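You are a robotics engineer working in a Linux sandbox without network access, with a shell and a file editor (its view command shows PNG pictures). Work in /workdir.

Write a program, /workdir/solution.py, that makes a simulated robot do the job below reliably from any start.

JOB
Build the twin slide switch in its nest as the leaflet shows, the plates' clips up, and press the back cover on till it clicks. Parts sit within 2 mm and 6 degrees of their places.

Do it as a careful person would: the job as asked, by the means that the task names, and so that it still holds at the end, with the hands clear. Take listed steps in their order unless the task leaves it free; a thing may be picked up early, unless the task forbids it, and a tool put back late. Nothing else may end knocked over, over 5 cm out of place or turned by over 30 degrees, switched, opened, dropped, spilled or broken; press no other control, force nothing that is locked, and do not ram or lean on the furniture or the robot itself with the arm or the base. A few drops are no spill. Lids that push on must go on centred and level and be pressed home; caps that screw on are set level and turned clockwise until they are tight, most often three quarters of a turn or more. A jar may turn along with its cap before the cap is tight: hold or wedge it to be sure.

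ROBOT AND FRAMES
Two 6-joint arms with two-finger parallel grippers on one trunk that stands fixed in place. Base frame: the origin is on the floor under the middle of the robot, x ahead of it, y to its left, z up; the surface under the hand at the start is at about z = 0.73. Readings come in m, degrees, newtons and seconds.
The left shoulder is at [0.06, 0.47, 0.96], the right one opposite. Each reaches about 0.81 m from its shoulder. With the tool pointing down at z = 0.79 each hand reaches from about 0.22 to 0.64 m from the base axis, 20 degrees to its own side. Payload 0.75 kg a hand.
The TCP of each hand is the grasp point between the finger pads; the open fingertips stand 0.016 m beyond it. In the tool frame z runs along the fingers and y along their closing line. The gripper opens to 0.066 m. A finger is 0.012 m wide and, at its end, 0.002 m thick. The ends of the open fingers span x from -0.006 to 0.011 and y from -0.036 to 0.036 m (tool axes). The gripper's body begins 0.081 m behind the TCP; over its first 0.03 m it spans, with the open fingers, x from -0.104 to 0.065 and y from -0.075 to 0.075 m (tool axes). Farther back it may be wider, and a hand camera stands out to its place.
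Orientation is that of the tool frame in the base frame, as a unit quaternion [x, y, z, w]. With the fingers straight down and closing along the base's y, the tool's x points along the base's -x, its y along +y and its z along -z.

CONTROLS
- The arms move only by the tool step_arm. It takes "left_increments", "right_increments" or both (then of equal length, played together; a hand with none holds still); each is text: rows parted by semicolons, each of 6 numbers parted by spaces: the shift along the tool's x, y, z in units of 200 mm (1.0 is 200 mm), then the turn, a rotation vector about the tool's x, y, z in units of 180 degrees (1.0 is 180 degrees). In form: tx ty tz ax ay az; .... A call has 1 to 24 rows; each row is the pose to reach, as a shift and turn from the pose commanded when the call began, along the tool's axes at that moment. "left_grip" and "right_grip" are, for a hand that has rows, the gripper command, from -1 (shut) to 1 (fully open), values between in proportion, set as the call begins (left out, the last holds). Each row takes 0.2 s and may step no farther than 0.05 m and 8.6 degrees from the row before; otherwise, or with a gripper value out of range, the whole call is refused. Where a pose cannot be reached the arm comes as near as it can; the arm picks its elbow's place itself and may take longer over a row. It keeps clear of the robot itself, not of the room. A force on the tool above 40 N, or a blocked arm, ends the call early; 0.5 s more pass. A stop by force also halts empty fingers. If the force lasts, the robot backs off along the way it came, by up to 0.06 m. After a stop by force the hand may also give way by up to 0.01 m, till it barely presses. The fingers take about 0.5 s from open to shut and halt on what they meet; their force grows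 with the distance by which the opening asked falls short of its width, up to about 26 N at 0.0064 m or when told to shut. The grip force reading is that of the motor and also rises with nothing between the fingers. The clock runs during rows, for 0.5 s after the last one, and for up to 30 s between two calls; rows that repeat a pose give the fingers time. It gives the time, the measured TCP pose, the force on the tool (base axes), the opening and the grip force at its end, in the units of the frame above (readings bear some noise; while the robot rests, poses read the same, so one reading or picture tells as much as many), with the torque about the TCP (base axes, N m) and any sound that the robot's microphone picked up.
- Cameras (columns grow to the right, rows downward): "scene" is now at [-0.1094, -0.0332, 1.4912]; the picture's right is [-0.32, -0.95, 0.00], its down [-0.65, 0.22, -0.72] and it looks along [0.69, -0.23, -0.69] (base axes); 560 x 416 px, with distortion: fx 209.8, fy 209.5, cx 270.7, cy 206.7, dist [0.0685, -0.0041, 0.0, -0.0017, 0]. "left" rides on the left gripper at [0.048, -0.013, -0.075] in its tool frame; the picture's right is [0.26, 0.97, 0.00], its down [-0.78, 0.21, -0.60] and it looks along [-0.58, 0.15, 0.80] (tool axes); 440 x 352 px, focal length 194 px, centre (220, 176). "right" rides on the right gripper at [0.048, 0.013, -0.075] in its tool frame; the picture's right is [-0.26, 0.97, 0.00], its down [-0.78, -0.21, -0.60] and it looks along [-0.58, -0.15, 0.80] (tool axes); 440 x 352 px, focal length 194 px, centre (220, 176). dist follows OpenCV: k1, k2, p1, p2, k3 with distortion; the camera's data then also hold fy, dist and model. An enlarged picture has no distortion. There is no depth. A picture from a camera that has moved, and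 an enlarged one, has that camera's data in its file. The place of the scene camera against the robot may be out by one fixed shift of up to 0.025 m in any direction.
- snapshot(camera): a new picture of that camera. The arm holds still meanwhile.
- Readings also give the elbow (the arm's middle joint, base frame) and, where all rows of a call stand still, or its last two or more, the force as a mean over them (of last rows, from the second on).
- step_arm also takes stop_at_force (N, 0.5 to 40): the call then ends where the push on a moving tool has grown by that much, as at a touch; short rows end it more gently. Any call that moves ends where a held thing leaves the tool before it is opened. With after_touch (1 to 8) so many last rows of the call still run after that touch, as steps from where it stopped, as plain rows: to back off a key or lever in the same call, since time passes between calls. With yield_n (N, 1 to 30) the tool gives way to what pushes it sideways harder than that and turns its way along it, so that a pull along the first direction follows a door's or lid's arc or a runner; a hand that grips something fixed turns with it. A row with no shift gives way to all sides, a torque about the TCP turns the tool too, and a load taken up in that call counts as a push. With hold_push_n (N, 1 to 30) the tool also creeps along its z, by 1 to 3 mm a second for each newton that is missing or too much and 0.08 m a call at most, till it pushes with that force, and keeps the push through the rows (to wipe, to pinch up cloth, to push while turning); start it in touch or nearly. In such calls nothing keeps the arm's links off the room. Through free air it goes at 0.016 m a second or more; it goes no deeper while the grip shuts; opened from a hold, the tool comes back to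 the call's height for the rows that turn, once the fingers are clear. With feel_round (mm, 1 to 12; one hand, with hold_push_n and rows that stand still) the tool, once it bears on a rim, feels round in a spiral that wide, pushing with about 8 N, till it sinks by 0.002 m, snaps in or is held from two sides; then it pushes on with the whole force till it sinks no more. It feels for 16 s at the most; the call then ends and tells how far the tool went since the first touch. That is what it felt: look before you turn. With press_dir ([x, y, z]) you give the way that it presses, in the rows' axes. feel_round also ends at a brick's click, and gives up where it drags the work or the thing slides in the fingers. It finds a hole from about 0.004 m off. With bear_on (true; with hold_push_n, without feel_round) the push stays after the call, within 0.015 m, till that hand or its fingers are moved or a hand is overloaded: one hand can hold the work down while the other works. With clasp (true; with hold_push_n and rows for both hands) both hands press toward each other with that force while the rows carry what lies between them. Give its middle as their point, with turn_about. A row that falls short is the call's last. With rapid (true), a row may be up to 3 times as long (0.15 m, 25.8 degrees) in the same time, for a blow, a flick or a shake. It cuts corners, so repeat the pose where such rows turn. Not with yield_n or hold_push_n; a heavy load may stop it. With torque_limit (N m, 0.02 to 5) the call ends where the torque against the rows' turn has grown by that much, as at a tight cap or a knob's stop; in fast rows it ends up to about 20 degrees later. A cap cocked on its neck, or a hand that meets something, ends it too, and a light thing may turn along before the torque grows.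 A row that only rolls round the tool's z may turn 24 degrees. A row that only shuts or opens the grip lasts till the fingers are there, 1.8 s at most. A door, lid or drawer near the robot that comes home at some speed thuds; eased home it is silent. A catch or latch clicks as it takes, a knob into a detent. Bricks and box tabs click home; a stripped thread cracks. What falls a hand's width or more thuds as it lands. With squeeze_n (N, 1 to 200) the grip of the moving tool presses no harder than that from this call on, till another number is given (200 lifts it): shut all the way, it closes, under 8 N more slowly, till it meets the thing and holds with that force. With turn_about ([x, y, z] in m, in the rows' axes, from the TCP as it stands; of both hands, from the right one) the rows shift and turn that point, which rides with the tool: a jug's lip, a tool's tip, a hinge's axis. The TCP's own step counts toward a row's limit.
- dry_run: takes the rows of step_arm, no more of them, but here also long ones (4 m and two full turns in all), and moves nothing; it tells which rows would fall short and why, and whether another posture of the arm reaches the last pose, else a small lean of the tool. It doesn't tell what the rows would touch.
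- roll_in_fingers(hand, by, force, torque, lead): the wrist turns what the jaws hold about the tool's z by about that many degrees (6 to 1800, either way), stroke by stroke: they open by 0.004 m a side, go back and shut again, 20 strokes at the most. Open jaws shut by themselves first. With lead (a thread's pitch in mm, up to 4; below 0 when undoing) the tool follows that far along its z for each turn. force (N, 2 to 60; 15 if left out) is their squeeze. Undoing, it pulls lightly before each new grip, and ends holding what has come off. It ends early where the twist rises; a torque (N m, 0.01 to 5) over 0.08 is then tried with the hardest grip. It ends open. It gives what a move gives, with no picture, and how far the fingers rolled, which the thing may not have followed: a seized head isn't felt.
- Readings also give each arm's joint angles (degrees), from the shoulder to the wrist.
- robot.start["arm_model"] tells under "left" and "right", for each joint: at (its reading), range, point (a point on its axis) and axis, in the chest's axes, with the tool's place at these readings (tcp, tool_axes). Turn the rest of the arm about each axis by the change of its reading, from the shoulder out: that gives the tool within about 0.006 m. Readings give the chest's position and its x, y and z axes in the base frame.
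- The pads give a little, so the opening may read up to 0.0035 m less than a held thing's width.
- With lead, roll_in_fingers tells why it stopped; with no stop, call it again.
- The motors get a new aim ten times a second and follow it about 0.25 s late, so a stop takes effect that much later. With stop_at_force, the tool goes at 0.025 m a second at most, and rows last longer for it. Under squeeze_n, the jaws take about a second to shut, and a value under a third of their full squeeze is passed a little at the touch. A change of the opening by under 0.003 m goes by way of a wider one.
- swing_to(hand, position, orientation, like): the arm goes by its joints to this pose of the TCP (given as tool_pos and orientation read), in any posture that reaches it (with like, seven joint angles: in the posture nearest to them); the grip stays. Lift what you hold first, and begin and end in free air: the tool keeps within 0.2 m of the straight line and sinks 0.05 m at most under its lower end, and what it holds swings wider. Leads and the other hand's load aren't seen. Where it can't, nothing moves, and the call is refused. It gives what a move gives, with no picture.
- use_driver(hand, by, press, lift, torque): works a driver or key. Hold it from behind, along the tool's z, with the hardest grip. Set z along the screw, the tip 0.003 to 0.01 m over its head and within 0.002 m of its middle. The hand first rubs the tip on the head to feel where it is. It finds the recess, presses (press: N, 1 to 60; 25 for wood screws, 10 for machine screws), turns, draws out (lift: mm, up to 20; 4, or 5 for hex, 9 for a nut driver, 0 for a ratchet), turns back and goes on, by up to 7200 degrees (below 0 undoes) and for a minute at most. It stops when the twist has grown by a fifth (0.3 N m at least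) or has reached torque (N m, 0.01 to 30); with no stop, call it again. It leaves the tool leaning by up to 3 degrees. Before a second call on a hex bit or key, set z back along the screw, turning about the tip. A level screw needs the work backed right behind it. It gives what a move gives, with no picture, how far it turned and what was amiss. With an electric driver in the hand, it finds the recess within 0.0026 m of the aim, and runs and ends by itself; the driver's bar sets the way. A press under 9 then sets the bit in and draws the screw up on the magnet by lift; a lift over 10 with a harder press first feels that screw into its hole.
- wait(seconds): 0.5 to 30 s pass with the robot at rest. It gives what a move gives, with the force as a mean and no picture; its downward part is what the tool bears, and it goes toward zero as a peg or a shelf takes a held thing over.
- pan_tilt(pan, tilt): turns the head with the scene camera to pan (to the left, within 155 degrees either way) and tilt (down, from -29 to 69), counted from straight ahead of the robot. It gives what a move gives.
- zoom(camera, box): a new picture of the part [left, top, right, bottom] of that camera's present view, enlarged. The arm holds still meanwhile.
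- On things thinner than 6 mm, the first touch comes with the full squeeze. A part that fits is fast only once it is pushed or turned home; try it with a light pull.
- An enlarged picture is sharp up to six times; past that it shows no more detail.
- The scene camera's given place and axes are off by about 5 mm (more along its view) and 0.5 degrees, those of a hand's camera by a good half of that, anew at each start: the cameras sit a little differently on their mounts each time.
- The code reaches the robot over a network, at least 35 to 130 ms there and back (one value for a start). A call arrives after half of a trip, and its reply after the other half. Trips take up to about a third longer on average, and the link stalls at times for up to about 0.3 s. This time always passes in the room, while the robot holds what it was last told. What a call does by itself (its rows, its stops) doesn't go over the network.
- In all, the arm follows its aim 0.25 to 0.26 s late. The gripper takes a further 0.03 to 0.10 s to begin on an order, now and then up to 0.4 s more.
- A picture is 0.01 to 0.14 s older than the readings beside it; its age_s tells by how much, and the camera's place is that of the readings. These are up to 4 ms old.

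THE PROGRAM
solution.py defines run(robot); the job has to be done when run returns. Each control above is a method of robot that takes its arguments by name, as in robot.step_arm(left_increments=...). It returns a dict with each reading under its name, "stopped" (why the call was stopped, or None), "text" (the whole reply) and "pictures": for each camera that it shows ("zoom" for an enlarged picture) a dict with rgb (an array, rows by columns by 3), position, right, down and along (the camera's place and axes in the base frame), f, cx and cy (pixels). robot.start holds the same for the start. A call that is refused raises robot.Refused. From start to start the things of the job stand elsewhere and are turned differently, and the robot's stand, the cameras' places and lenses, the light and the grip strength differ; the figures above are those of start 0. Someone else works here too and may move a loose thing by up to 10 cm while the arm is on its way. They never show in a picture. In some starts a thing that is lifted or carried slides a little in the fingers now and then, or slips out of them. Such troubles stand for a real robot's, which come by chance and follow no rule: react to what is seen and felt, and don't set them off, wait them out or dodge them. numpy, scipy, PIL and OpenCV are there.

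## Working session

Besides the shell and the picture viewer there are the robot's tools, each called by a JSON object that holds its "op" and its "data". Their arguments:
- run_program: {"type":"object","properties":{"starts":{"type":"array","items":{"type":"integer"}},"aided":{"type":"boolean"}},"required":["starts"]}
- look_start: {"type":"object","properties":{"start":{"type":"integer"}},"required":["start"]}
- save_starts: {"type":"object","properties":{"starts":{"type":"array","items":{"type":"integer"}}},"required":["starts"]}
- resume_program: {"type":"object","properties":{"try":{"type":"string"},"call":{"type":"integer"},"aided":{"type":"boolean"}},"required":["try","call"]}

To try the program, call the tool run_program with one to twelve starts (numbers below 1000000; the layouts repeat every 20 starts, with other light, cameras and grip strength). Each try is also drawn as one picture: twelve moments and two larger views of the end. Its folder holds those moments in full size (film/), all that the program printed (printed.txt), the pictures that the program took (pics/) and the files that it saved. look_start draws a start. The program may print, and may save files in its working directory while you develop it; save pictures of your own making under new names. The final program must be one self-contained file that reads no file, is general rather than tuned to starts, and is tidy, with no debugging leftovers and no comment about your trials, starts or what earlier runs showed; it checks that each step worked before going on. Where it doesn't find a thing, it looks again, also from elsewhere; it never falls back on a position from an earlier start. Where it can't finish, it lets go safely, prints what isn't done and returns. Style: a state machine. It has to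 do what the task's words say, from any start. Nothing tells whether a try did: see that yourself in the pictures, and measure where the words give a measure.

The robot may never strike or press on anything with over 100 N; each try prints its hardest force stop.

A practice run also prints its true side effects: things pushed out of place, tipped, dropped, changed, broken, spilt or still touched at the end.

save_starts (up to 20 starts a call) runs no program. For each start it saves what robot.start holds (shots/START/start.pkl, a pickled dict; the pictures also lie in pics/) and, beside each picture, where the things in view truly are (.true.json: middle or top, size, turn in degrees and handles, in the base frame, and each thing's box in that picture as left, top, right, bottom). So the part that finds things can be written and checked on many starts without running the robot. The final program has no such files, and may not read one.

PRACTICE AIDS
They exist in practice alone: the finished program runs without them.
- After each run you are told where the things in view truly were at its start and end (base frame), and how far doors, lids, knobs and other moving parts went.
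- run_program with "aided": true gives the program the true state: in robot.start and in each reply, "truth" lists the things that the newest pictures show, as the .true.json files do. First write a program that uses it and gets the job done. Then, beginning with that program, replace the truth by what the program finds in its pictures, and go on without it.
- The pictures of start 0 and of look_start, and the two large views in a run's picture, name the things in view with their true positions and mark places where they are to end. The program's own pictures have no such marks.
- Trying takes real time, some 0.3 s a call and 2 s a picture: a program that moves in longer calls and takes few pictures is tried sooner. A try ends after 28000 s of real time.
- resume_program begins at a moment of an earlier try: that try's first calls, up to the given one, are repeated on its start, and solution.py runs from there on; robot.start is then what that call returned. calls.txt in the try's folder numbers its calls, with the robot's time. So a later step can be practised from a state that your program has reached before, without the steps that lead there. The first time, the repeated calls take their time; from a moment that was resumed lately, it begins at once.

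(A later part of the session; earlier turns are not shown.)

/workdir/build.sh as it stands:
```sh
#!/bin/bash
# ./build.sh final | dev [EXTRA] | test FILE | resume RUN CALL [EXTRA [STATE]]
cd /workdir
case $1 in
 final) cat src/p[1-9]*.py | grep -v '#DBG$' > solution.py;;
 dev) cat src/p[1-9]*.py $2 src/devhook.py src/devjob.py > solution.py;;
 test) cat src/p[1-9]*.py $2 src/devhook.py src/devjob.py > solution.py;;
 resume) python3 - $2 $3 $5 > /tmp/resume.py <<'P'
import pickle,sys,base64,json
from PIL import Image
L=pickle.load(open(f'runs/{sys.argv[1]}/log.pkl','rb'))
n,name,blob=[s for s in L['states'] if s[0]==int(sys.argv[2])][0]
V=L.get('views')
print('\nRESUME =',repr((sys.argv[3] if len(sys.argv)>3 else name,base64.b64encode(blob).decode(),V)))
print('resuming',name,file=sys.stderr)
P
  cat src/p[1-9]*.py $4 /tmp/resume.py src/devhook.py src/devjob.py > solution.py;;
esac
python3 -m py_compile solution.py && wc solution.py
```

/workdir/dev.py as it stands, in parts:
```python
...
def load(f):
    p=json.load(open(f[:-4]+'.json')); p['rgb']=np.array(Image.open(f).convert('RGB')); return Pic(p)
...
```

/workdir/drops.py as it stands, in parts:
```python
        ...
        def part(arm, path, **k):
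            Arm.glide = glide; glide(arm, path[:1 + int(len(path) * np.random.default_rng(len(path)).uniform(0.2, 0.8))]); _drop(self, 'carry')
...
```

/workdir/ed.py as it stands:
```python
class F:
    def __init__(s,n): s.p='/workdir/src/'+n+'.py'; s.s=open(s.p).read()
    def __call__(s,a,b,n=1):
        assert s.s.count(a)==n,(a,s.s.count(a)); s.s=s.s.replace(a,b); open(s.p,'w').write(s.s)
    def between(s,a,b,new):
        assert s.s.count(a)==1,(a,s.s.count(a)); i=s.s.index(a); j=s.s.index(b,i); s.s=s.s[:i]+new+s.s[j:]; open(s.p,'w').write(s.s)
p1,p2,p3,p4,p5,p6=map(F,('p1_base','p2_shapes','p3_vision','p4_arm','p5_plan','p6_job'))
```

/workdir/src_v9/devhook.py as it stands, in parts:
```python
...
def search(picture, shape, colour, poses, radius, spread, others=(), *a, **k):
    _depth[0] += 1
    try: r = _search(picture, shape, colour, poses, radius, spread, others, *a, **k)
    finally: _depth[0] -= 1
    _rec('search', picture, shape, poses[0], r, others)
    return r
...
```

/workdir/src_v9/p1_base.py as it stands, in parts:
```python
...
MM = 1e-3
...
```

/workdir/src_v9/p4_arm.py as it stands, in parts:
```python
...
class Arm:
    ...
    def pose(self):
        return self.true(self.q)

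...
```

```bash
cd /workdir && cat notes.py && cat fin.py && cat pr.py && ls runs | tail -30 && df -h /workdir | tail -1
```

```text
import pickle,sys
L=pickle.load(open(f'/workdir/runs/{sys.argv[1]}/log.pkl','rb'))
a=int(sys.argv[2]) if len(sys.argv)>2 else 0; b=int(sys.argv[3]) if len(sys.argv)>3 else 10**9
for n,t in L['notes']:
    if a<=n<=b: print(n,t)
# final truth offsets (dx,dy,dz mm) from the nominal places, from the last aided truth of each part
import pickle,numpy as np,sys
for r in sys.argv[1:]:
    L=pickle.load(open(f'/workdir/runs/{r}/log.pkl','rb')); last={}
    cov=[x for c in L['calls'][::-1] for x in c[2].get('truth',[]) if 'frame' in x['name']]
    if not cov: continue
    y0=round((cov[0]['centre'][1]*1e3+80)/50)*50-80
    for c in L['calls']:
        for x in c[2].get('truth',[]):
            p=np.round(np.array(x['centre'])*1e3); k=[w for w in('frame','slider','plate','terminal','cover') if w in x['name'] and 'punch' not in x['name']]
            if not k or abs(p[1]-y0)>12 or abs(p[0]-490)>28 or p[2]>790: continue
            x0=490 if k[0] in('frame','cover') else 508 if p[0]>490 else 472
            last[k[0][0].upper()+('' if x0==490 else 'f' if x0>490 else 'n')]=(int(p[0]-x0),int(p[1]-y0),int(p[2]-dict(frame=756,slider=748,plate=760,terminal=772,cover=763)[k[0]]))
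    print(r,' '.join('%s%d,%d%s%s'%(k,v[0],v[1],',%d'%v[2] if v[2] else '','*' if np.linalg.norm(v)>=2 else '') for k,v in sorted(last.items(),key=lambda kv:'FSPTC'.index(kv[0][0]))))
import pickle,numpy as np,sys
for r in sys.argv[1:]:
    L=pickle.load(open(f'/workdir/runs/{r}/log.pkl','rb'))
    P=[n for n,t in L['notes'] if t.startswith('  PRESS')]
    if not P: continue
    side='left' if 'left_increments' in L['calls'][P[0]][1] else 'right'
    p0=np.array(L['calls'][P[0]-1][2][side+'_tool_pos']); out=[]
    for n in range(P[0]-4,min(P[-1]+6,len(L['calls']))):
        c=L['calls'][n][2]; t=[x for x in c.get('truth',[]) if 'frame' in x['name']]
        if not t or side+'_tool_pos' not in c: continue
        y0=round((t[0]['centre'][1]*1e3+80)/50)*50-80; d=(np.array(c[side+'_tool_pos'])-p0)*1e3
        out.append('%s(%.1f,%.1f,%.0f|%d,%d)'%('P' if n in P else '',*d,round(t[0]['centre'][0]*1e3-490),round(t[0]['centre'][1]*1e3-y0)))
        if d[2]>20 and n>P[-1]: break
    print(r[9:],side[0],' '.join(out))
034_start42309
034_start43413
034_start44511
034_start45604
034_start46715
034_start47800
035_start50101
035_start51202
035_start52303
035_start53405
035_start54506
035_start55607
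035_start56710
035_start57812
035_start58914
035_start59017
035_start60118
035_start61219
036_start60118
036_start61219
036_start62000
036_start63113
036_start64204
036_start65309
036_start66411
036_start67515
036_start68616
036_start69708
036_start70802
036_start71906
/dev/vda        252G  4.4G   77G   6% /
```

```bash
cd /workdir && cat > a_.py <<'E'
import pickle,glob,numpy as np,re
rows=[]
for r in sorted(glob.glob('runs/03[3-6]_*')):
    try: L=pickle.load(open(r+'/log.pkl','rb'))
    except Exception: continue
    N=L['notes']; part=None; st=None
    for i,(n,t) in enumerate(N):
        if t.startswith('  part '): part=t.split(' pick')[0][7:]
        if re.match(r'^[A-Z_]+ t=',t): st=t.split()[0]
        if st=='GRIP' and t.startswith('  lower_to miss'):
            m=np.array([float(x) for x in re.search(r'\[([^\]]*)\]',t).group(1).split()])
            c0=L['calls'][n][2]; c1=L['calls'][n+1][2]
            side=L['calls'][n][1]['hand']
            dz=(c1[side+'_tool_pos'][2]-c0[side+'_tool_pos'][2])*1e3
            nxt=N[i+1][1][:40]
            rows.append((part,m[2]+dz,m[2],r[5:],nxt))
for p in set(r[0] for r in rows):
    v=np.array([r[1] for r in rows if r[0]==p]); print(p,len(v),np.round(np.percentile(v,[0,5,50,90,95,100]),1))
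for r in rows:
    if r[1]>1.6: print(r[0],'%.1f %.1f'%r[1:3],r[3:])
E
python3 a_.py
```

```text
switch plate 162 [-2.5 -0.6  1.1  4.3  5.8  6.7]
back cover 54 [-0.8 -0.4  0.4  1.2  1.6  2.3]
terminal block 85 [-0.5 -0.1  1.   2.2  2.9  3.7]
red slider 72 [-1.  -0.1  1.   7.5  8.8  9.3]
green slider 55 [-1.  -0.4  0.5  1.2  1.4  1.9]
frame 49 [-3.7 -0.8  0.3  1.1  1.6  2.2]
switch plate 2.7 1.4 ('033_start21201', '  gap 36.1 of 37.2')
back cover 1.9 1.5 ('033_start21201', '  gap 57.5 of 58.6')
terminal block 3.3 3.3 ('033_start30010', '  gap 15.299999999999999 of 16.8')
terminal block 2.4 2.0 ('033_start30010', '  gap 15.299999999999999 of 16.8')
switch plate 6.6 6.0 ('033_start33008', '  HIGH [ 1.07 -1.11  6.56 -0.16 -0.49  0')
switch plate 5.8 5.9 ('033_start33008', '  HIGH [ 2.32 -1.32  5.8  -0.56 -0.45 -0')
switch plate 6.2 6.1 ('033_start33008', '  HIGH [ 1.67 -1.25  6.23 -0.29 -0.32  0')
switch plate 6.1 6.1 ('033_start33008', '  HIGH [ 2.   -1.17  6.08 -0.09 -0.39  0')
switch plate 6.3 6.0 ('033_start33008', '  HIGH [ 1.42 -1.36  6.27 -0.43 -0.12  0')
switch plate 6.0 6.0 ('033_start33008', '  HIGH [ 2.03 -1.2   5.95 -0.4  -0.52  0')
switch plate 5.8 5.7 ('033_start33008', '  HIGH [ 1.32 -1.29  5.82 -0.19 -0.36  0')
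switch plate 5.8 5.5 ('033_start33008', '  HIGH [ 1.1  -1.24  5.82 -0.44 -0.07  0')
switch plate 5.3 5.3 ('033_start33008', '  HIGH [ 1.   -1.01  5.3  -0.49 -0.15  0')
switch plate 4.8 4.8 ('033_start33008', '  HIGH [ 1.39 -1.63  4.8  -0.11 -0.34  0')
switch plate 4.9 5.1 ('033_start33008', '  HIGH [ 2.05 -1.11  4.87 -0.4  -0.59  0')
switch plate 5.1 5.0 ('033_start33008', '  HIGH [ 1.68 -1.19  5.1  -0.27 -0.32  0')
switch plate 4.9 4.8 ('033_start33008', '  HIGH [ 1.09 -1.31  4.91 -0.34 -0.06  0')
switch plate 4.6 4.6 ('033_start33008', '  HIGH [ 1.26 -0.8   4.58 -0.31 -0.4   0')
switch plate 4.3 4.4 ('033_start33008', '  HIGH [ 1.03 -0.9   4.27 -0.28 -0.23  0')
switch plate 4.1 4.0 ('033_start33008', '  HIGH [ 1.15 -0.97  4.1  -0.26 -0.06  0')
switch plate 4.2 4.1 ('033_start33008', '  HIGH [ 1.57 -1.01  4.16 -0.29 -0.23  0')
switch plate 4.3 4.3 ('033_start33008', '  HIGH [ 1.46 -0.95  4.28 -0.24 -0.39  0')
switch plate 4.3 3.9 ('033_start33008', '  HIGH [ 0.67 -0.89  4.34 -0.27 -0.16  0')
switch plate 3.9 3.7 ('033_start33008', '  HIGH [ 0.94 -0.88  3.92 -0.29 -0.23  0')
switch plate 3.7 3.6 ('033_start33008', '  HIGH [ 1.32 -0.93  3.69 -0.26 -0.29  0')
switch plate 3.4 3.2 ('033_start33008', '  gap 35.9 of 37.2')
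frame 1.6 1.2 ('033_start34002', '  gap 53.0 of 54.0')
green slider 1.9 1.9 ('033_start34002', '  gap 15.4 of 16.8')
switch plate 1.8 1.2 ('033_start34002', '  gap 15.0 of 16.9')
switch plate 2.9 2.9 ('033_start34002', '  gap 15.2 of 16.9')
switch plate 2.0 1.7 ('033_start34002', '  gap 15.299999999999999 of 16.9')
red slider 5.8 5.7 ('033_start35007', '  HIGH [-0.48 -0.52  5.77 -0.27 -0.2   0')
red slider 6.4 6.2 ('033_start35007', '  HIGH [-0.12 -0.12  6.43 -0.55 -0.44  0')
red slider 5.8 5.8 ('033_start35007', '  HIGH [-0.35 -0.19  5.76 -0.48 -0.61  0')
red slider 8.6 8.4 ('033_start35007', '  HIGH [ 0.12 -1.02  8.61 -0.65 -0.48  0')
red slider 6.3 6.1 ('033_start35007', '  HIGH [-0.41 -0.68  6.26 -0.71 -0.8   0')
red slider 6.8 6.7 ('033_start35007', '  HIGH [ 0.03 -0.79  6.76 -0.53 -0.9   0')
red slider 6.0 5.9 ('033_start35007', '  HIGH [-0.01 -0.66  5.97 -0.69 -0.68  0')
red slider 7.0 6.9 ('033_start35007', '  HIGH [ 0.15 -0.16  6.96 -0.55 -0.77  0')
red slider 6.9 6.8 ('033_start35007', '  HIGH [ 0.11 -0.57  6.86 -0.56 -0.85  0')
red slider 6.7 6.5 ('033_start35007', '  HIGH [ 0.31 -0.72  6.7  -0.49 -0.57  0')
red slider 7.1 7.0 ('033_start35007', '  HIGH [ 0.31 -0.68  7.1  -0.7  -0.74  0')
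red slider 8.5 8.3 ('033_start35007', '  HIGH [-0.1  -1.12  8.49 -0.78 -0.54  0')
red slider 8.5 8.3 ('033_start35007', '  HIGH [ 0.08 -1.03  8.53 -0.82 -0.57  0')
red slider 7.2 6.9 ('033_start35007', '  HIGH [-0.16 -0.31  7.19 -0.73 -0.41  0')
red slider 9.1 8.8 ('033_start35007', '  HIGH [ 0.06 -0.73  9.05 -0.79 -0.51  0')
red slider 5.9 5.7 ('033_start35007', '  HIGH [ 0.15 -0.18  5.86 -0.57 -0.61  0')
red slider 7.5 7.3 ('033_start35007', '  HIGH [ 0.09 -0.63  7.53 -0.46 -0.7   0')
red slider 9.3 9.1 ('033_start35007', '  HIGH [ 0.06 -0.82  9.25 -0.73 -0.84  0')
red slider 7.2 7.1 ('033_start35007', '  HIGH [-0.14 -0.51  7.23 -0.77 -0.6   0')
red slider 7.3 7.0 ('033_start35007', '  HIGH [ 0.09 -0.58  7.3  -0.64 -0.7   0')
red slider 9.1 8.9 ('033_start35007', '  HIGH [ 0.21 -1.58  9.08 -0.93 -0.54  0')
red slider 9.0 8.8 ('033_start35007', '  HIGH [-0.21 -1.27  8.99 -0.77 -0.54  0')
red slider 6.6 6.5 ('033_start35007', '  HIGH [ 0.12 -0.91  6.64 -0.49 -0.44  0')
red slider 7.1 7.0 ('033_start35007', '  HIGH [ 0.32 -0.59  7.1  -0.66 -0.74  0')
switch plate 2.2 1.2 ('034_start40108', '  gap 15.6 of 16.9')
back cover 1.7 1.1 ('034_start40108', '  gap 57.5 of 58.6')
switch plate 1.9 1.9 ('034_start41216', '  gap 35.7 of 37.2')
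switch plate 2.1 1.9 ('034_start41216', '  gap 15.4 of 16.9')
terminal block 1.9 1.3 ('034_start41216', '  gap 15.5 of 16.8')
terminal block 2.1 2.0 ('034_start41216', '  gap 15.4 of 16.8')
red slider 2.4 0.7 ('034_start42309', '  gap 15.5 of 16.8')
switch plate 3.1 0.8 ('034_start42309', '  gap 15.9 of 16.9')
back cover 1.6 0.6 ('034_start42309', '  gap 57.7 of 58.6')
switch plate 2.8 2.6 ('034_start43413', '  gap 15.2 of 16.9')
switch plate 3.3 1.0 ('034_start43413', '  gap 21.7 of 16.9')
switch plate 2.2 2.1 ('034_start43413', '  gap 35.9 of 37.2')
switch plate 3.1 2.8 ('034_start43413', '  gap 15.299999999999999 of 16.9')
terminal block 3.2 2.5 ('034_start43413', '  gap 15.299999999999999 of 16.8')
terminal block 1.8 0.9 ('034_start44511', '  gap 15.4 of 16.8')
red slider 2.1 0.2 ('034_start45604', '  gap 15.299999999999999 of 16.8')
green slider 1.8 0.5 ('034_start45604', '  gap 15.4 of 16.8')
terminal block 2.6 1.6 ('034_start45604', '  gap 15.299999999999999 of 16.8')
red slider 2.3 1.5 ('034_start46715', '  gap 15.5 of 16.8')
switch plate 1.7 2.2 ('034_start46715', '  gap 15.5 of 16.9')
red slider 2.0 0.9 ('034_start47800', '  gap 15.4 of 16.8')
switch plate 1.8 1.7 ('034_start47800', '  gap 15.299999999999999 of 16.9')
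red slider 1.8 0.9 ('035_start50101', '  gap 0.0 of 16.8')
back cover 2.3 1.7 ('035_start50101', '  gap 57.5 of 58.6')
switch plate 2.4 1.5 ('035_start51202', '  gap 35.8 of 37.2')
switch plate 2.7 1.5 ('035_start51202', '  gap 15.2 of 16.9')
terminal block 1.9 1.6 ('035_start51202', '  gap 15.299999999999999 of 16.8')
terminal block 1.7 1.3 ('035_start51202', '  gap 15.2 of 16.8')
green slider 1.6 1.7 ('035_start53405', '  gap 15.299999999999999 of 16.8')
switch plate 2.4 2.7 ('035_start54506', '  gap 36.1 of 37.2')
switch plate 6.7 3.1 ('035_start55607', '  HIGH [ 1.24 -2.05  6.68 -0.25 -0.5  -0')
switch plate 2.4 0.8 ('035_start55607', '  gap 36.0 of 37.2')
switch plate 2.1 2.6 ('035_start55607', '  gap 15.9 of 16.9')
terminal block 1.6 0.8 ('035_start55607', '  gap 15.9 of 16.8')
switch plate 1.6 1.7 ('035_start56710', '  gap 15.4 of 16.9')
terminal block 2.0 2.1 ('035_start56710', '  gap 15.699999999999998 of 16.8')
terminal block 3.5 2.1 ('035_start56710', '  HIGH [ 1.17  0.66  3.54 -0.02  0.3   0')
terminal block 3.7 1.6 ('035_start56710', '  HIGH [ 0.39  0.56  3.65 -0.16  0.08  0')
switch plate 1.8 1.7 ('035_start57812', '  gap 15.6 of 16.9')
switch plate 1.8 1.5 ('035_start59017', '  gap 15.6 of 16.9')
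terminal block 2.3 -0.1 ('035_start59017', '  gap 15.5 of 16.8')
terminal block 2.2 2.2 ('036_start60118', '  gap 15.6 of 16.8')
switch plate 2.4 1.7 ('036_start61219', '  gap 15.6 of 16.9')
switch plate 2.2 1.9 ('036_start63113', '  gap 15.5 of 16.9')
switch plate 2.0 1.2 ('036_start63113', '  gap 15.2 of 16.9')
terminal block 1.7 1.4 ('036_start63113', '  gap 15.5 of 16.8')
red slider 2.6 1.0 ('036_start64204', '  gap 15.4 of 16.8')
terminal block 1.7 1.1 ('036_start64204', '  gap 45.8 of 46.8')
terminal block 1.8 1.1 ('036_start64204', '  gap 15.6 of 16.8')
switch plate 2.1 1.6 ('036_start65309', '  gap 35.8 of 37.2')
terminal block 2.5 0.9 ('036_start66411', '  gap 15.5 of 16.8')
switch plate 1.9 1.6 ('036_start67515', '  gap 36.0 of 37.2')
switch plate 3.3 3.6 ('036_start68616', '  gap 0.0 of 37.2')
frame 2.2 1.6 ('036_start69708', '  gap 52.9 of 54.0')
switch plate 1.7 0.5 ('036_start69708', '  gap 15.2 of 16.9')
terminal block 1.8 1.3 ('036_start69708', '  gap 15.4 of 16.8')
switch plate 2.9 1.9 ('036_start70802', '  gap 15.1 of 16.9')
switch plate 2.0 1.6 ('036_start70802', '  gap 35.6 of 37.2')
terminal block 3.0 1.1 ('036_start71906', '  gap 15.1 of 16.8')
terminal block 1.6 1.8 ('036_start71906', '  gap 15.4 of 16.8')
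```

```bash
cd /workdir && python3 - <<'E'
from ed import *
p6("if arm.pose[2, 3] > target[2, 3] + 3.5 * MM:","if arm.pose[2, 3] > target[2, 3] + (2.8 + 0.3 * len(part.mishaps)) * MM:")
E
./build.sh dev
```

```text
  1861  12706 101461 solution.py
```

{"op": "run_program", "data": {"starts": [72001,73105,74207,75309,76412,77513,78615,79716,80818,81919,82006,83100], "aided": true}}

```text
start 72001: the program ran to its end; ended at 808 s after 455 calls; force stops 0; side effects: none; picture: runs/037_start72001/film.png
truly, at the start (base frame, m): slide switch frame middle [0.346, 0.13, 0.74], turned 150.0 degrees; green slider middle [0.552, 0.124, 0.742], turned 116.0 degrees; red slider middle [0.563, 0.062, 0.742], turned 144.0 degrees; staked switch plate middle [0.471, -0.005, 0.746], turned -90.0 degrees; terminal block middle [0.407, -0.139, 0.739], turned 132.0 degrees; staked switch plate middle [0.509, -0.01, 0.743], turned -91.0 degrees; terminal block middle [0.401, 0.051, 0.739], turned -10.0 degrees; back cover middle [0.527, -0.148, 0.742], turned -122.0 degrees; nest insert middle [0.465, -0.295, 0.737], turned -94.0 degrees; guide pillar middle [0.65, -0.24, 0.78], turned -90.0 degrees; guide pillar middle [0.65, -0.28, 0.78], turned -90.0 degrees; staking punch middle [0.65, -0.32, 0.758], turned -90.0 degrees
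truly, at the end (base frame, m): slide switch frame middle [0.491, 0.119, 0.756], turned 90.0 degrees; green slider middle [0.472, 0.119, 0.748], turned 90.0 degrees; red slider middle [0.509, 0.119, 0.748], turned 90.0 degrees; terminal block middle [0.473, 0.119, 0.772], turned 90.0 degrees; terminal block middle [0.509, 0.119, 0.772], turned -90.0 degrees; back cover middle [0.491, 0.119, 0.763], turned -90.0 degrees; die spring middle [0.46, -0.595, 0.752], turned -90.0 degrees; die spring middle [0.46, -0.66, 0.752], turned -90.0 degrees
The switch is built and its cover has clicked home.

start 73105: the program ran to its end; ended at 852 s after 452 calls; force stops 0; side effects: none; picture: runs/037_start73105/film.png
truly, at the start (base frame, m): slide switch frame middle [0.257, 0.137, 0.74], turned -173.0 degrees; green slider middle [0.459, 0.322, 0.742], turned 149.0 degrees; red slider middle [0.557, -0.015, 0.742], turned -12.0 degrees; staked switch plate middle [0.472, -0.111, 0.746], turned -86.0 degrees; terminal block middle [0.351, 0.013, 0.739], turned -102.0 degrees; staked switch plate middle [0.519, -0.105, 0.746], turned -90.0 degrees; terminal block middle [0.326, -0.114, 0.739], turned -81.0 degrees; back cover middle [0.542, -0.221, 0.742], turned 134.0 degrees; nest insert middle [0.465, -0.395, 0.737], turned -94.0 degrees
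truly, at the end (base frame, m): slide switch frame middle [0.49, 0.02, 0.756], turned 90.0 degrees; green slider middle [0.471, 0.02, 0.748], turned -90.0 degrees; terminal block middle [0.508, 0.02, 0.772], turned -90.0 degrees; terminal block middle [0.472, 0.02, 0.772], turned -90.0 degrees; back cover middle [0.49, 0.02, 0.763], turned -90.0 degrees; die spring middle [0.46, -0.695, 0.752], turned -90.0 degrees; nest insert middle [0.465, -0.395, 0.737], turned -94.0 degrees; die spring middle [0.46, -0.76, 0.752], turned -90.0 degrees
the switch plate does not sit right yet
The switch is built and its cover has clicked home.

start 74207: the program ran to its end; ended at 1007 s after 498 calls; force stops 0; side effects: none; picture: runs/037_start74207/film.png
truly, at the start (base frame, m): slide switch frame middle [0.484, 0.238, 0.74], turned -74.0 degrees; green slider middle [0.55, 0.421, 0.742], turned -25.0 degrees; red slider middle [0.395, 0.088, 0.742], turned 46.0 degrees; terminal block middle [0.584, -0.123, 0.739], turned 17.0 degrees; staked switch plate middle [0.519, -0.005, 0.746], turned -90.0 degrees; terminal block middle [0.481, -0.233, 0.739], turned 180.0 degrees; back cover middle [0.294, 0.056, 0.742], turned -139.0 degrees; nest insert middle [0.465, -0.295, 0.737], turned -94.0 degrees; guide pillar middle [0.65, -0.24, 0.78], turned -90.0 degrees; guide pillar middle [0.65, -0.28, 0.78], turned -90.0 degrees
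truly, at the end (base frame, m): slide switch frame middle [0.49, 0.12, 0.756], turned 90.0 degrees; red slider middle [0.509, 0.12, 0.748], turned -90.0 degrees; terminal block middle [0.508, 0.119, 0.772], turned 90.0 degrees; terminal block middle [0.473, 0.12, 0.772], turned 90.0 degrees; back cover middle [0.49, 0.12, 0.763], turned 90.0 degrees; die spring middle [0.46, -0.595, 0.752], turned -90.0 degrees; die spring middle [0.46, -0.66, 0.752], turned -90.0 degrees; nest insert middle [0.465, -0.295, 0.737], turned -94.0 degrees; punch plate middle [0.56, -0.635, 0.743], turned -87.0 degrees
The switch is built and its cover has clicked home.

start 75309: the program ran to its end; ended at 813 s after 427 calls; force stops 0; side effects: none; picture: runs/037_start75309/film.png
truly, at the start (base frame, m): slide switch frame middle [0.376, 0.111, 0.74], turned -35.0 degrees; green slider middle [0.605, 0.135, 0.742], turned 59.0 degrees; red slider middle [0.416, 0.286, 0.742], turned 38.0 degrees; staked switch plate middle [0.487, -0.056, 0.738], turned -87.0 degrees; terminal block middle [0.582, -0.1, 0.739], turned 24.0 degrees; staked switch plate middle [0.519, -0.055, 0.746], turned -90.0 degrees; terminal block middle [0.355, -0.004, 0.739], turned 138.0 degrees; back cover middle [0.379, -0.095, 0.742], turned -151.0 degrees; nest insert middle [0.465, -0.345, 0.737], turned -94.0 degrees; guide pillar middle [0.65, -0.29, 0.78], turned -90.0 degrees; guide pillar middle [0.65, -0.33, 0.78], turned -90.0 degrees
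truly, at the end (base frame, m): slide switch frame middle [0.491, 0.069, 0.756], turned 90.0 degrees; green slider middle [0.472, 0.07, 0.748], turned 90.0 degrees; red slider middle [0.509, 0.069, 0.748], turned 90.0 degrees; terminal block middle [0.473, 0.069, 0.772], turned 90.0 degrees; terminal block middle [0.509, 0.07, 0.772], turned 90.0 degrees; back cover middle [0.491, 0.069, 0.763], turned -90.0 degrees; die spring middle [0.46, -0.645, 0.752], turned -90.0 degrees; die spring middle [0.46, -0.71, 0.752], turned -90.0 degrees; nest insert middle [0.465, -0.345, 0.737], turned -94.0 degrees
The switch is built and its cover has clicked home.

start 76412: the program ran to its end; ended at 733 s after 406 calls; force stops 0; side effects: none; picture: runs/037_start76412/film.png
truly, at the start (base frame, m): slide switch frame middle [0.378, 0.022, 0.74], turned 101.0 degrees; green slider middle [0.477, 0.228, 0.742], turned -149.0 degrees; red slider middle [0.464, -0.145, 0.742], turned 58.0 degrees; staked switch plate middle [0.471, -0.205, 0.746], turned -90.0 degrees; terminal block middle [0.474, -0.349, 0.739], turned 18.0 degrees; staked switch plate middle [0.503, -0.201, 0.738], turned -89.0 degrees; terminal block middle [0.405, -0.293, 0.739], turned 35.0 degrees; back cover middle [0.294, -0.35, 0.742], turned -66.0 degrees; nest insert middle [0.465, -0.495, 0.737], turned -94.0 degrees; guide pillar middle [0.65, -0.44, 0.78], turned -90.0 degrees; guide pillar middle [0.65, -0.48, 0.78], turned -90.0 degrees; staking punch middle [0.65, -0.52, 0.758], turned -90.0 degrees; staking punch middle [0.65, -0.56, 0.758], turned -90.0 degrees; die spring middle [0.46, -0.795, 0.752], turned -90.0 degrees
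truly, at the end (base frame, m): slide switch frame middle [0.491, -0.08, 0.756], turned 90.0 degrees; green slider middle [0.472, -0.081, 0.748], turned 90.0 degrees; red slider middle [0.509, -0.08, 0.748], turned -90.0 degrees; staked switch plate middle [0.509, -0.08, 0.76], turned -90.0 degrees; terminal block middle [0.473, -0.08, 0.772], turned -90.0 degrees; terminal block middle [0.509, -0.08, 0.772], turned -90.0 degrees; back cover middle [0.491, -0.08, 0.763], turned 90.0 degrees; nest insert middle [0.465, -0.495, 0.737], turned -94.0 degrees; die spring middle [0.46, -0.795, 0.752], turned -90.0 degrees
The switch is built and its cover has clicked home.

start 77513: the program ran to its end; ended at 953 s after 497 calls; force stops 0; side effects: none; picture: runs/037_start77513/film.png
truly, at the start (base frame, m): slide switch frame middle [0.505, 0.199, 0.74], turned 163.0 degrees; green slider middle [0.522, 0.133, 0.737], turned 176.0 degrees; red slider middle [0.621, 0.142, 0.742], turned 97.0 degrees; staked switch plate middle [0.485, -0.059, 0.738], turned -92.0 degrees; terminal block middle [0.304, 0.043, 0.739], turned -94.0 degrees; staked switch plate middle [0.519, -0.055, 0.746], turned -90.0 degrees; terminal block middle [0.385, 0.086, 0.739], turned 41.0 degrees; back cover middle [0.589, -0.169, 0.742], turned -39.0 degrees
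truly, at the end (base frame, m): slide switch frame middle [0.489, 0.07, 0.756], turned -90.0 degrees; red slider middle [0.508, 0.07, 0.748], turned -90.0 degrees; staked switch plate middle [0.471, 0.07, 0.76], turned -90.0 degrees; terminal block middle [0.472, 0.07, 0.772], turned -90.0 degrees; staked switch plate middle [0.508, 0.07, 0.76], turned -90.0 degrees; terminal block middle [0.507, 0.07, 0.772], turned 90.0 degrees; back cover middle [0.489, 0.07, 0.763], turned 90.0 degrees; die spring middle [0.46, -0.645, 0.752], turned -90.0 degrees; die spring middle [0.46, -0.71, 0.752], turned -90.0 degrees; nest insert middle [0.465, -0.345, 0.737], turned -94.0 degrees
the switch plate does not sit right yet
The switch is built and its cover has clicked home.

start 78615: the program ran to its end; ended at 679 s after 376 calls; force stops 0; side effects: none; picture: runs/037_start78615/film.png
truly, at the start (base frame, m): slide switch frame middle [0.283, 0.128, 0.74], turned 15.0 degrees; green slider middle [0.554, 0.331, 0.742], turned 149.0 degrees; red slider middle [0.545, 0.15, 0.742], turned -141.0 degrees; staked switch plate middle [0.484, -0.117, 0.738], turned -94.0 degrees; terminal block middle [0.326, -0.151, 0.739], turned -123.0 degrees; staked switch plate middle [0.519, -0.105, 0.746], turned -90.0 degrees; terminal block middle [0.509, -0.219, 0.739], turned 167.0 degrees; back cover middle [0.317, -0.033, 0.742], turned 109.0 degrees; nest insert middle [0.465, -0.395, 0.737], turned -94.0 degrees; guide pillar middle [0.65, -0.34, 0.78], turned -90.0 degrees; guide pillar middle [0.65, -0.38, 0.78], turned -90.0 degrees; staking punch middle [0.65, -0.42, 0.758], turned -90.0 degrees; staking punch middle [0.65, -0.46, 0.758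], turned -90.0 degrees; leaflet middle [0.785, 0.02, 0.863], turned -100.0 degrees
truly, at the end (base frame, m): slide switch frame middle [0.49, 0.02, 0.756], turned -90.0 degrees; green slider middle [0.472, 0.02, 0.748], turned 90.0 degrees; red slider middle [0.508, 0.019, 0.748], turned 90.0 degrees; staked switch plate middle [0.473, 0.02, 0.76], turned -90.0 degrees; terminal block middle [0.473, 0.02, 0.772], turned 90.0 degrees; staked switch plate middle [0.508, 0.02, 0.76], turned -90.0 degrees; terminal block middle [0.508, 0.02, 0.772], turned -90.0 degrees; back cover middle [0.49, 0.02, 0.763], turned 90.0 degrees; die spring middle [0.46, -0.695, 0.752], turned -90.0 degrees; nest insert middle [0.465, -0.395, 0.737], turned -94.0 degrees; die spring middle [0.46, -0.76, 0.752], turned -90.0 degrees
The switch is built and its cover has clicked home.

start 79716: the program ran to its end; ended at 762 s after 413 calls; force stops 0; side effects: none; picture: runs/037_start79716/film.png
truly, at the start (base frame, m): slide switch frame middle [0.448, 0.277, 0.74], turned 127.0 degrees; green slider middle [0.567, -0.134, 0.742], turned -137.0 degrees; red slider middle [0.361, -0.155, 0.742], turned 5.0 degrees; staked switch plate middle [0.471, -0.205, 0.746], turned -90.0 degrees; terminal block middle [0.574, 0.026, 0.739], turned 110.0 degrees; staked switch plate middle [0.506, -0.195, 0.738], turned -93.0 degrees; terminal block middle [0.573, -0.319, 0.739], turned 86.0 degrees; back cover middle [0.302, -0.41, 0.742], turned -122.0 degrees; leaflet middle [0.732, -0.139, 0.863], turned -95.0 degrees; nest insert middle [0.465, -0.495, 0.737], turned -94.0 degrees; guide pillar middle [0.65, -0.44, 0.78], turned -90.0 degrees;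 guide pillar middle [0.65, -0.48, 0.78], turned -90.0 degrees
truly, at the end (base frame, m): slide switch frame middle [0.49, -0.08, 0.756], turned -90.0 degrees; red slider middle [0.509, -0.08, 0.748], turned -90.0 degrees; terminal block middle [0.472, -0.079, 0.772], turned -90.0 degrees; terminal block middle [0.508, -0.079, 0.772], turned 90.0 degrees; back cover middle [0.49, -0.08, 0.763], turned 90.0 degrees; nest insert middle [0.465, -0.495, 0.737], turned -94.0 degrees; die spring middle [0.46, -0.795, 0.752], turned -90.0 degrees
The switch is built and its cover has clicked home.

start 80818: the program ran to its end; ended at 847 s after 447 calls; force stops 0; side effects: none; picture: runs/037_start80818/film.png
truly, at the start (base frame, m): slide switch frame middle [0.333, 0.112, 0.74], turned -149.0 degrees; green slider middle [0.511, 0.151, 0.738], turned -176.0 degrees; red slider middle [0.417, 0.084, 0.742], turned -136.0 degrees; staked switch plate middle [0.472, -0.055, 0.746], turned -85.0 degrees; terminal block middle [0.411, -0.001, 0.739], turned -121.0 degrees; staked switch plate middle [0.519, -0.055, 0.746], turned -90.0 degrees; terminal block middle [0.416, -0.131, 0.739], turned -93.0 degrees; back cover middle [0.562, -0.219, 0.742], turned -170.0 degrees; nest insert middle [0.465, -0.345, 0.737], turned -94.0 degrees; guide pillar middle [0.65, -0.29, 0.78], turned -90.0 degrees; leaflet middle [0.693, 0.18, 0.863], turned -93.0 degrees; guide pillar middle [0.65, -0.33, 0.78], turned -90.0 degrees
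truly, at the end (base frame, m): slide switch frame middle [0.491, 0.069, 0.756], turned 90.0 degrees; green slider middle [0.472, 0.069, 0.748], turned -90.0 degrees; red slider middle [0.509, 0.07, 0.748], turned 90.0 degrees; staked switch plate middle [0.509, 0.07, 0.76], turned -90.0 degrees; terminal block middle [0.509, 0.069, 0.772], turned -90.0 degrees; terminal block middle [0.473, 0.07, 0.772], turned -90.0 degrees; back cover middle [0.491, 0.069, 0.763], turned -90.0 degrees; die spring middle [0.46, -0.645, 0.752], turned -90.0 degrees; die spring middle [0.46, -0.71, 0.752], turned -90.0 degrees; nest insert middle [0.465, -0.345, 0.737], turned -94.0 degrees
The switch is built and its cover has clicked home.

start 81919: the program ran to its end; ended at 889 s after 478 calls; force stops 0; side effects: none; picture: runs/037_start81919/film.png
truly, at the start (base frame, m): slide switch frame middle [0.413, 0.018, 0.74], turned -120.0 degrees; green slider middle [0.376, 0.172, 0.742], turned 109.0 degrees; red slider middle [0.501, 0.059, 0.742], turned -158.0 degrees; staked switch plate middle [0.487, -0.211, 0.738], turned -92.0 degrees; terminal block middle [0.401, -0.219, 0.739], turned 86.0 degrees; staked switch plate middle [0.52, -0.22, 0.746], turned -91.0 degrees; terminal block middle [0.582, -0.129, 0.739], turned -63.0 degrees; back cover middle [0.512, -0.376, 0.742], turned 87.0 degrees; nest insert middle [0.465, -0.495, 0.737], turned -94.0 degrees
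truly, at the end (base frame, m): slide switch frame middle [0.491, -0.081, 0.756], turned 90.0 degrees; green slider middle [0.472, -0.081, 0.748], turned -90.0 degrees; red slider middle [0.509, -0.081, 0.748], turned 90.0 degrees; staked switch plate middle [0.473, -0.081, 0.76], turned -90.0 degrees; terminal block middle [0.508, -0.08, 0.772], turned 90.0 degrees; terminal block middle [0.473, -0.08, 0.772], turned 90.0 degrees; back cover middle [0.491, -0.081, 0.763], turned 90.0 degrees; nest insert middle [0.465, -0.495, 0.737], turned -94.0 degrees; die spring middle [0.46, -0.795, 0.752], turned -90.0 degrees
The switch is built and its cover has clicked home.

start 82006: the program ran to its end; ended at 880 s after 480 calls; force stops 0; side effects: none; picture: runs/037_start82006/film.png
truly, at the start (base frame, m): slide switch frame middle [0.379, -0.151, 0.74], turned 7.0 degrees; green slider middle [0.486, 0.077, 0.745], turned -30.0 degrees; red slider middle [0.554, 0.188, 0.742], turned 102.0 degrees; staked switch plate middle [0.481, -0.049, 0.743], turned -83.0 degrees; terminal block middle [0.365, -0.244, 0.739], turned -30.0 degrees; staked switch plate middle [0.518, -0.046, 0.746], turned -92.0 degrees; terminal block middle [0.363, 0.069, 0.739], turned 139.0 degrees; back cover middle [0.502, -0.206, 0.742], turned -103.0 degrees; nest insert middle [0.465, -0.345, 0.737], turned -94.0 degrees; guide pillar middle [0.65, -0.29, 0.78], turned -90.0 degrees; guide pillar middle [0.65, -0.33, 0.78], turned -90.0 degrees; staking punch middle [0.65, -0.37, 0.758], turned -90.0 degrees; staking punch middle [0.65, -0.41, 0.758], turned -90.0 degrees
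truly, at the end (base frame, m): slide switch frame middle [0.49, 0.07, 0.756], turned 90.0 degrees; green slider middle [0.472, 0.07, 0.748], turned -90.0 degrees; red slider middle [0.508, 0.07, 0.748], turned 90.0 degrees; terminal block middle [0.472, 0.07, 0.772], turned -90.0 degrees; terminal block middle [0.508, 0.07, 0.772], turned -90.0 degrees; back cover middle [0.49, 0.07, 0.763], turned -90.0 degrees; die spring middle [0.46, -0.645, 0.752], turned -90.0 degrees; die spring middle [0.46, -0.71, 0.752], turned -90.0 degrees; nest insert middle [0.465, -0.345, 0.737], turned -94.0 degrees; punch plate middle [0.56, -0.685, 0.743], turned -87.0 degrees
The switch is built and its cover has clicked home.

start 83100: the program ran to its end; ended at 879 s after 450 calls; force stops 0; side effects: none; picture: runs/037_start83100/film.png
truly, at the start (base frame, m): slide switch frame middle [0.368, 0.173, 0.74], turned 2.0 degrees; green slider middle [0.574, 0.242, 0.738], turned -120.0 degrees; red slider middle [0.54, 0.102, 0.742], turned 35.0 degrees; staked switch plate middle [0.484, -0.096, 0.742], turned -77.0 degrees; terminal block middle [0.473, 0.142, 0.739], turned -177.0 degrees; staked switch plate middle [0.519, -0.105, 0.746], turned -90.0 degrees; terminal block middle [0.592, -0.293, 0.739], turned 67.0 degrees; back cover middle [0.3, -0.075, 0.742], turned -18.0 degrees; nest insert middle [0.465, -0.395, 0.737], turned -94.0 degrees; guide pillar middle [0.65, -0.34, 0.78], turned -90.0 degrees; leaflet middle [0.73, -0.033, 0.863], turned -95.0 degrees; guide pillar middle [0.65, -0.38, 0.78], turned -90.0 degrees
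truly, at the end (base frame, m): slide switch frame middle [0.49, 0.02, 0.756], turned 90.0 degrees; green slider middle [0.472, 0.02, 0.748], turned -90.0 degrees; staked switch plate middle [0.472, 0.02, 0.76], turned -90.0 degrees; terminal block middle [0.509, 0.02, 0.772], turned 90.0 degrees; staked switch plate middle [0.509, 0.019, 0.76], turned -90.0 degrees; terminal block middle [0.473, 0.02, 0.772], turned 90.0 degrees; back cover middle [0.49, 0.02, 0.763], turned 90.0 degrees; die spring middle [0.46, -0.695, 0.752], turned -90.0 degrees; nest insert middle [0.465, -0.395, 0.737], turned -94.0 degrees; die spring middle [0.46, -0.76, 0.752], turned -90.0 degrees
the right arm was held up
the switch plate does not sit right yet
The switch is built and its cover has clicked home.
```

```bash
cd /workdir && R=$(ls runs | grep ^037) && python3 fin.py $R && python3 pr.py $R | cut -c1-330; for r in $R; do python3 notes.py $r | grep -E "TROUBLE|HEARD|HIGH|STOPPED|REFUSED" | grep -v snap | sed "s/^/$r /" | cut -c1-170; done
```

```text
037_start72001 F1,-1 Sf1,-1 Sn0,-1 Pf1,-1 Pn1,-1 Tf1,-1 Tn1,-1 C1,-1
037_start73105 F0,0 Sf0,-1 Sn-1,0 Pf-1,-1 Pn0,0 Tf0,0 Tn0,0 C0,0
037_start74207 F0,0 Sf1,0 Sn0,0 Pf0,-1 Pn0,1 Tf0,-1 Tn1,0 C0,0
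037_start75309 F1,-1 Sf1,-1 Sn0,0 Pf1,-1 Pn1,0 Tf1,0 Tn1,-1 C1,-1
037_start76412 F1,0 Sf1,0 Sn0,-1 Pf1,0 Pn0,-1 Tf1,0 Tn1,0 C1,0
037_start77513 F-1,0 Sf0,0 Sn-1,0 Pf0,0 Pn-1,0 Tf-1,0 Tn0,0 C-1,0
037_start78615 F0,0 Sf0,-1 Sn0,0 Pf0,0 Pn1,0 Tf0,0 Tn1,0 C0,0
037_start79716 F0,0 Sf1,0 Sn0,1 Pf0,1 Pn0,1 Tf0,1 Tn0,1 C0,0
037_start80818 F1,-1 Sf1,0 Sn0,-1 Pf1,0 Pn1,-1 Tf1,-1 Tn1,0 C1,-1
037_start81919 F1,-1 Sf1,-1 Sn0,-1 Pf0,0 Pn1,-1 Tf0,0 Tn1,0 C1,-1
037_start82006 F0,0 Sn0,0 Sf0,0 Pf0,0 Pn0,0 Tf0,0 Tn0,0 C0,0
037_start83100 F0,0 Sf1,-1 Sn0,0 Pf1,-1 Pn0,0 Tf1,0 Tn1,0 C0,0
72001 l (-1.4,0.9,2|0,0) (-0.5,0.3,0|0,0) (0.0,-0.1,0|1,-1) (0.0,0.0,0|1,-1) P(-0.1,0.1,-0|1,-1) P(0.0,0.1,-0|1,-1) P(0.0,0.2,-0|1,-1) (-0.4,0.1,0|1,-1) P(-0.5,0.2,0|1,-1) (-0.6,0.1,0|1,-1) (-0.9,0.7,47|1,-1)
73105 l (-1.2,0.8,2|0,0) (-0.5,0.7,1|0,0) (-0.1,0.1,0|1,-1) (0.0,0.0,0|1,-1) P(0.1,0.0,-0|1,-1) P(0.0,-0.1,-0|1,-1) P(-0.4,0.0,-0|1,-1) (0.2,-0.8,-0|0,0) P(-0.1,-0.6,0|0,0) (-0.1,-0.6,0|0,0) (1.7,-1.5,46|0,0)
74207 l (-0.5,0.7,2|1,0) (-0.1,0.5,0|1,0) (0.2,0.2,0|1,0) (0.0,0.0,0|1,0) P(-0.6,0.1,-2|1,0) P(-0.6,0.1,-3|1,0) P(-0.4,-0.1,-3|1,0) (-1.4,1.6,-2|0,0) P(-0.7,0.6,-2|0,0) (-0.5,0.8,-1|0,0) (0.8,0.3,43|0,0)
75309 l (-0.8,0.8,1|0,0) (-0.3,0.4,1|0,0) (-0.5,0.4,0|0,0) (0.0,0.0,0|1,-1) P(-0.1,0.2,0|1,-1) P(0.0,0.2,-0|1,-1) P(0.0,0.3,-0|1,-1) (-0.2,0.4,-0|1,-1) P(-0.2,0.4,0|1,-1) (-0.4,0.3,0|1,-1) (0.3,0.4,46|1,-1)
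76412 r (-0.9,-0.3,1|0,0) (-0.6,-0.2,1|0,0) (-0.2,-0.1,0|1,0) (0.0,0.0,0|1,0) P(-0.1,-0.1,0|1,0) P(0.0,-0.1,-0|1,0) P(0.0,-0.2,-0|1,0) (-0.1,-0.5,0|1,0) P(0.0,-0.4,0|1,0) (-0.1,-0.3,0|1,0) (0.2,0.2,45|1,0)
77513 l (-1.2,1.2,2|0,0) (-0.7,0.4,0|0,0) (-0.3,0.2,0|0,0) (0.0,0.0,0|1,0) P(0.0,0.0,-0|1,0) P(-0.1,0.0,-0|1,0) P(-0.4,0.1,-0|0,0) (0.6,-1.0,0|1,-1) P(-0.6,0.3,0|-1,0) (-1.0,0.8,1|-1,0) (-1.1,0.8,50|-1,0)
78615 l (-1.4,1.5,1|1,-1) (-1.0,1.2,1|1,-1) (-0.3,0.2,0|1,-1) (0.0,0.0,0|1,-1) P(0.0,0.0,0|1,-1) P(0.0,0.2,0|1,-1) P(0.0,0.4,0|1,-1) (0.4,-0.5,-0|0,-1) P(0.1,0.0,-0|0,0) (0.1,-0.3,-0|0,0) (0.9,0.5,43|0,0)
79716 r (-1.5,-0.5,3|0,-1) (-0.9,-0.6,1|0,-1) (-1.0,-0.4,0|0,0) (0.0,0.0,0|0,0) P(0.0,-0.1,-0|1,0) P(0.0,-0.1,-0|0,0) P(-0.1,-0.2,-0|0,0) (-0.5,-0.1,-0|0,0) P(-0.5,-0.1,-0|0,0) (-0.4,0.0,-0|0,0) (-0.5,0.0,44|0,0)
80818 l (-1.1,0.8,4|0,0) (-1.3,1.4,1|0,0) (-0.3,0.3,0|1,-1) (0.0,0.0,0|1,-1) P(0.0,0.1,0|1,-1) P(0.0,0.1,-0|1,-1) P(0.1,0.2,-0|1,-1) (0.3,-0.2,-0|1,-1) P(0.0,0.2,0|0,0) (0.0,0.0,0|0,0) (-0.3,0.0,48|1,-1)
81919 r (-2.0,-1.5,3|0,-1) (-1.9,-1.9,1|0,-1) (-0.5,-0.5,0|1,0) (0.0,0.0,0|1,0) P(-0.1,0.1,-0|1,0) P(0.0,0.1,-0|1,0) P(0.0,0.1,-1|1,0) (-0.2,-1.0,-0|1,-1) P(-0.1,-1.0,-0|1,-1) (-0.1,-1.1,-0|1,-1) (0.4,-0.9,45|1,-1)
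82006 l (-1.3,1.0,2|0,0) (-0.4,0.1,1|1,0) (-0.3,0.0,1|1,0) (0.0,0.0,0|1,0) P(-0.1,0.1,-0|1,-1) P(0.1,0.1,-0|1,-1) P(0.0,0.2,-0|1,-1) (0.5,-0.5,-0|1,-1) P(-0.5,0.4,-0|0,0) (-0.5,0.3,-0|0,0) (0.2,0.3,45|0,0)
83100 l (-2.2,1.9,1|0,-1) (-1.4,1.1,1|0,-1) (-0.9,1.1,-0|1,-1) (0.0,0.0,0|1,-1) P(-0.1,0.2,-0|1,-1) P(-0.1,0.3,-0|1,-1) P(-0.1,0.3,-0|1,-1) (-0.9,0.6,0|-1,1) P(-0.2,-0.2,-0|0,0) (-0.2,-0.3,0|0,0) (-0.1,-0.7,47|0,0)
037_start77513 297   HIGH [ 0.95 -0.71  2.89 -0.02 -0.16 -0.01]
037_start83100 262   STOPPED stopped (right hand): the held thing left the tool; the commanded pose is now the measured one
037_start83100 262 TROUBLE the right arm was held up
```

```bash
cd /workdir && python3 notes.py 037_start83100 235 300 | grep -vE "learn|bias|fixture|near|lower_to|sink miss|swing end" | cut -c1-170; cat tt.py
```

```text
235   CENTRE off -1.6 at 1.3
236   CENTRE off -0.5 at 1.2
237   CENTRE off -0.0 at 1.2
237 RELEASE t=459
239 INSPECT t=463
241   frame q 0.63 [-0.31 -0.42 15.8   0.    0.   -0.03]
241   SEATED switch plate q 0.62 [ 0.48 -0.47  0.01 -0.   -0.    0.09]
241     lips [0.83 0.93]
241 CHOOSE t=464
241   part switch plate pick cost 7.7 right lean 5 (on part 35) width 37 open 49 q [  41.   62.   45.    3.   77. -154.]
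241 APPROACH t=464
245   located q 0.83 [485.  -92.2 742.9] yaw -79 tilt 40 options 0.76/0.83 -0.16/0.04 0.41/0.68 0.55/0.69 0.76/0.83 0.62/0.62 0.26/0.53
245   pick cost 7.8 right lean 5 (on part 35) width 37 open 49 q [  41.   62.   45.    2.   77. -154.]
245 GRIP t=479
248   low look q 0.87 [-0.33 -0.03 -0.09 -0.02 -0.03 -0.  ]
252   gap 35.9 of 37.2
252 LIFT t=491
255   in hand q 0.83 moved [-0.6  -0.07  0.4  -0.08  0.24  0.08] gap 35.9
255 CARRY t=495
257 SET_DOWN t=506
259   in hand q 0.76 moved [ 0.16  0.02  1.63 -0.03  0.17 -0.  ] gap 35.9
262   STOPPED stopped (right hand): the held thing left the tool; the commanded pose is now the measured one
262 TROUBLE the right arm was held up
262 RECOVER t=511
266 CHOOSE t=516
266   part switch plate pick cost 1.2 left lean 15 (on part 15) width 17 open 29 q [-64.  53.  68.  16.  62.  79.]
266 APPROACH t=516
272   located q 0.83 [338.7  23.9 732.2] yaw 27 tilt 0 options 0.78/0.85 0.83/0.83 0.65/0.72 0.57/0.84
272   pick cost 2.0 left lean 10 (on part 10) width 17 open 29 q [-62.  52.  70.  11.  60.  86.]
272 GRIP t=535
275   low look q 0.87 [-0.23 -0.66 -0.08 -0.07 -0.02  0.15]
279   gap 15.299999999999999 of 16.9
279 LIFT t=546
282   in hand q 0.83 moved [ 0.25  0.25 -0.22 -0.02  0.11  0.29] gap 15.3
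282 CARRY t=550
284 ALIGN t=560
286   in hand q 0.80 moved [-0.1   0.03  0.01 -0.01 -0.01  0.02] gap 15.3
286   frame q 0.63 [ 0.25 -0.52 15.8  -0.   -0.   -0.03]
292   in hand q 0.80 moved [-0.09  0.02  0.01  0.   -0.01 -0.  ] gap 15.3
292   frame q 0.64 [ 0.23 -0.46 15.8  -0.   -0.   -0.01]
292 INSERT t=568
298   FELT [1.34 0.97 0.46 0.37 0.09 0.21]
298 ENGAGE t=574
300   CENTRE wide 0.7 at 0.2
import pickle,numpy as np,sys
L=pickle.load(open(f'/workdir/runs/{sys.argv[1]}/log.pkl','rb')); a,b=int(sys.argv[2]),int(sys.argv[3]); name=sys.argv[4]; s=sys.argv[5] if len(sys.argv)>5 else 'left'
for n,c in enumerate(L['calls'][a:b+1],a):
    r=c[2]; t=[x for x in r.get('truth',[]) if name in x['name']]
    print(n,c[0],r.get(s+'_tool_pos',''),r.get(s+'_contact_force',''),r.get(s+'_finger_gap',''),r.get('time_s',''),[(x['centre'],x['yaw'],x['tilt']) for x in t])
```

```bash
cd /workdir && for r in 037_start73105 037_start77513; do python3 notes.py $r | grep -E "SEATED switch|CENTRE|lips" | cut -c1-140; echo; done
```

```text
223   CENTRE wide -1.9 at 1.7
225   CENTRE wide -0.6 at 1.7
227 CENTRE t=398
227   CENTRE off -0.4 at 1.4
228   CENTRE off -0.7 at 1.8
229   CENTRE off -0.5 at 1.9
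230   CENTRE off 0.1 at 2.2
234   SEATED switch plate q 0.65 [ 2.23 -0.43  0.03  0.   -0.   -0.44]
234     lips [0.9 0.7]
249   CENTRE wide 0.2 at 1.5
251 CENTRE t=470
251   CENTRE off 0.2 at 1.1
255   SEATED switch plate q 0.84 [ 0.72 -0.16  0.08 -0.    0.01  0.04]
255     lips [1.05 1.  ]
288   CENTRE wide -1.4 at 2.4
290   CENTRE wide -0.1 at 2.6
292   CENTRE wide 0.1 at 2.4
294 CENTRE t=565
294   CENTRE off 0.8 at 1.9
295   CENTRE off -1.0 at 2.1
296   CENTRE off -1.0 at 2.3
297   CENTRE off -0.8 at 2.2
298   CENTRE off -0.9 at 2.0
299   CENTRE off -0.2 at 2.1
303   SEATED switch plate q 0.67 [-0.78 -0.62  0.01 -0.    0.    0.34]
303     lips [0.41 0.49]

249   CENTRE wide -1.4 at -1.0
251   CENTRE wide 1.1 at -1.2
253 CENTRE t=502
253   CENTRE off 1.0 at -0.7
254   CENTRE off -0.6 at -0.7
255   CENTRE off -0.1 at -0.5
259   SEATED switch plate q 0.82 [ 0.23 -0.19  0.03  0.   -0.02 -0.07]
259     lips [0.91 0.95]
327   CENTRE wide -0.3 at -1.0
329 CENTRE t=652
329   CENTRE off 0.1 at -0.6
333   SEATED switch plate q 0.86 [ 0.86  0.16  0.04  0.01 -0.01 -0.31]
333     lips [0.45 0.43]
345   CENTRE wide -0.6 at -0.3
347 CENTRE t=692
347   CENTRE off -1.3 at -0.0
348   CENTRE off 0.2 at 0.4
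352   SEATED switch plate q 0.85 [-0.09  0.23 -0.03  0.01 -0.01  0.32]
352     lips [0.43 0.49]
```

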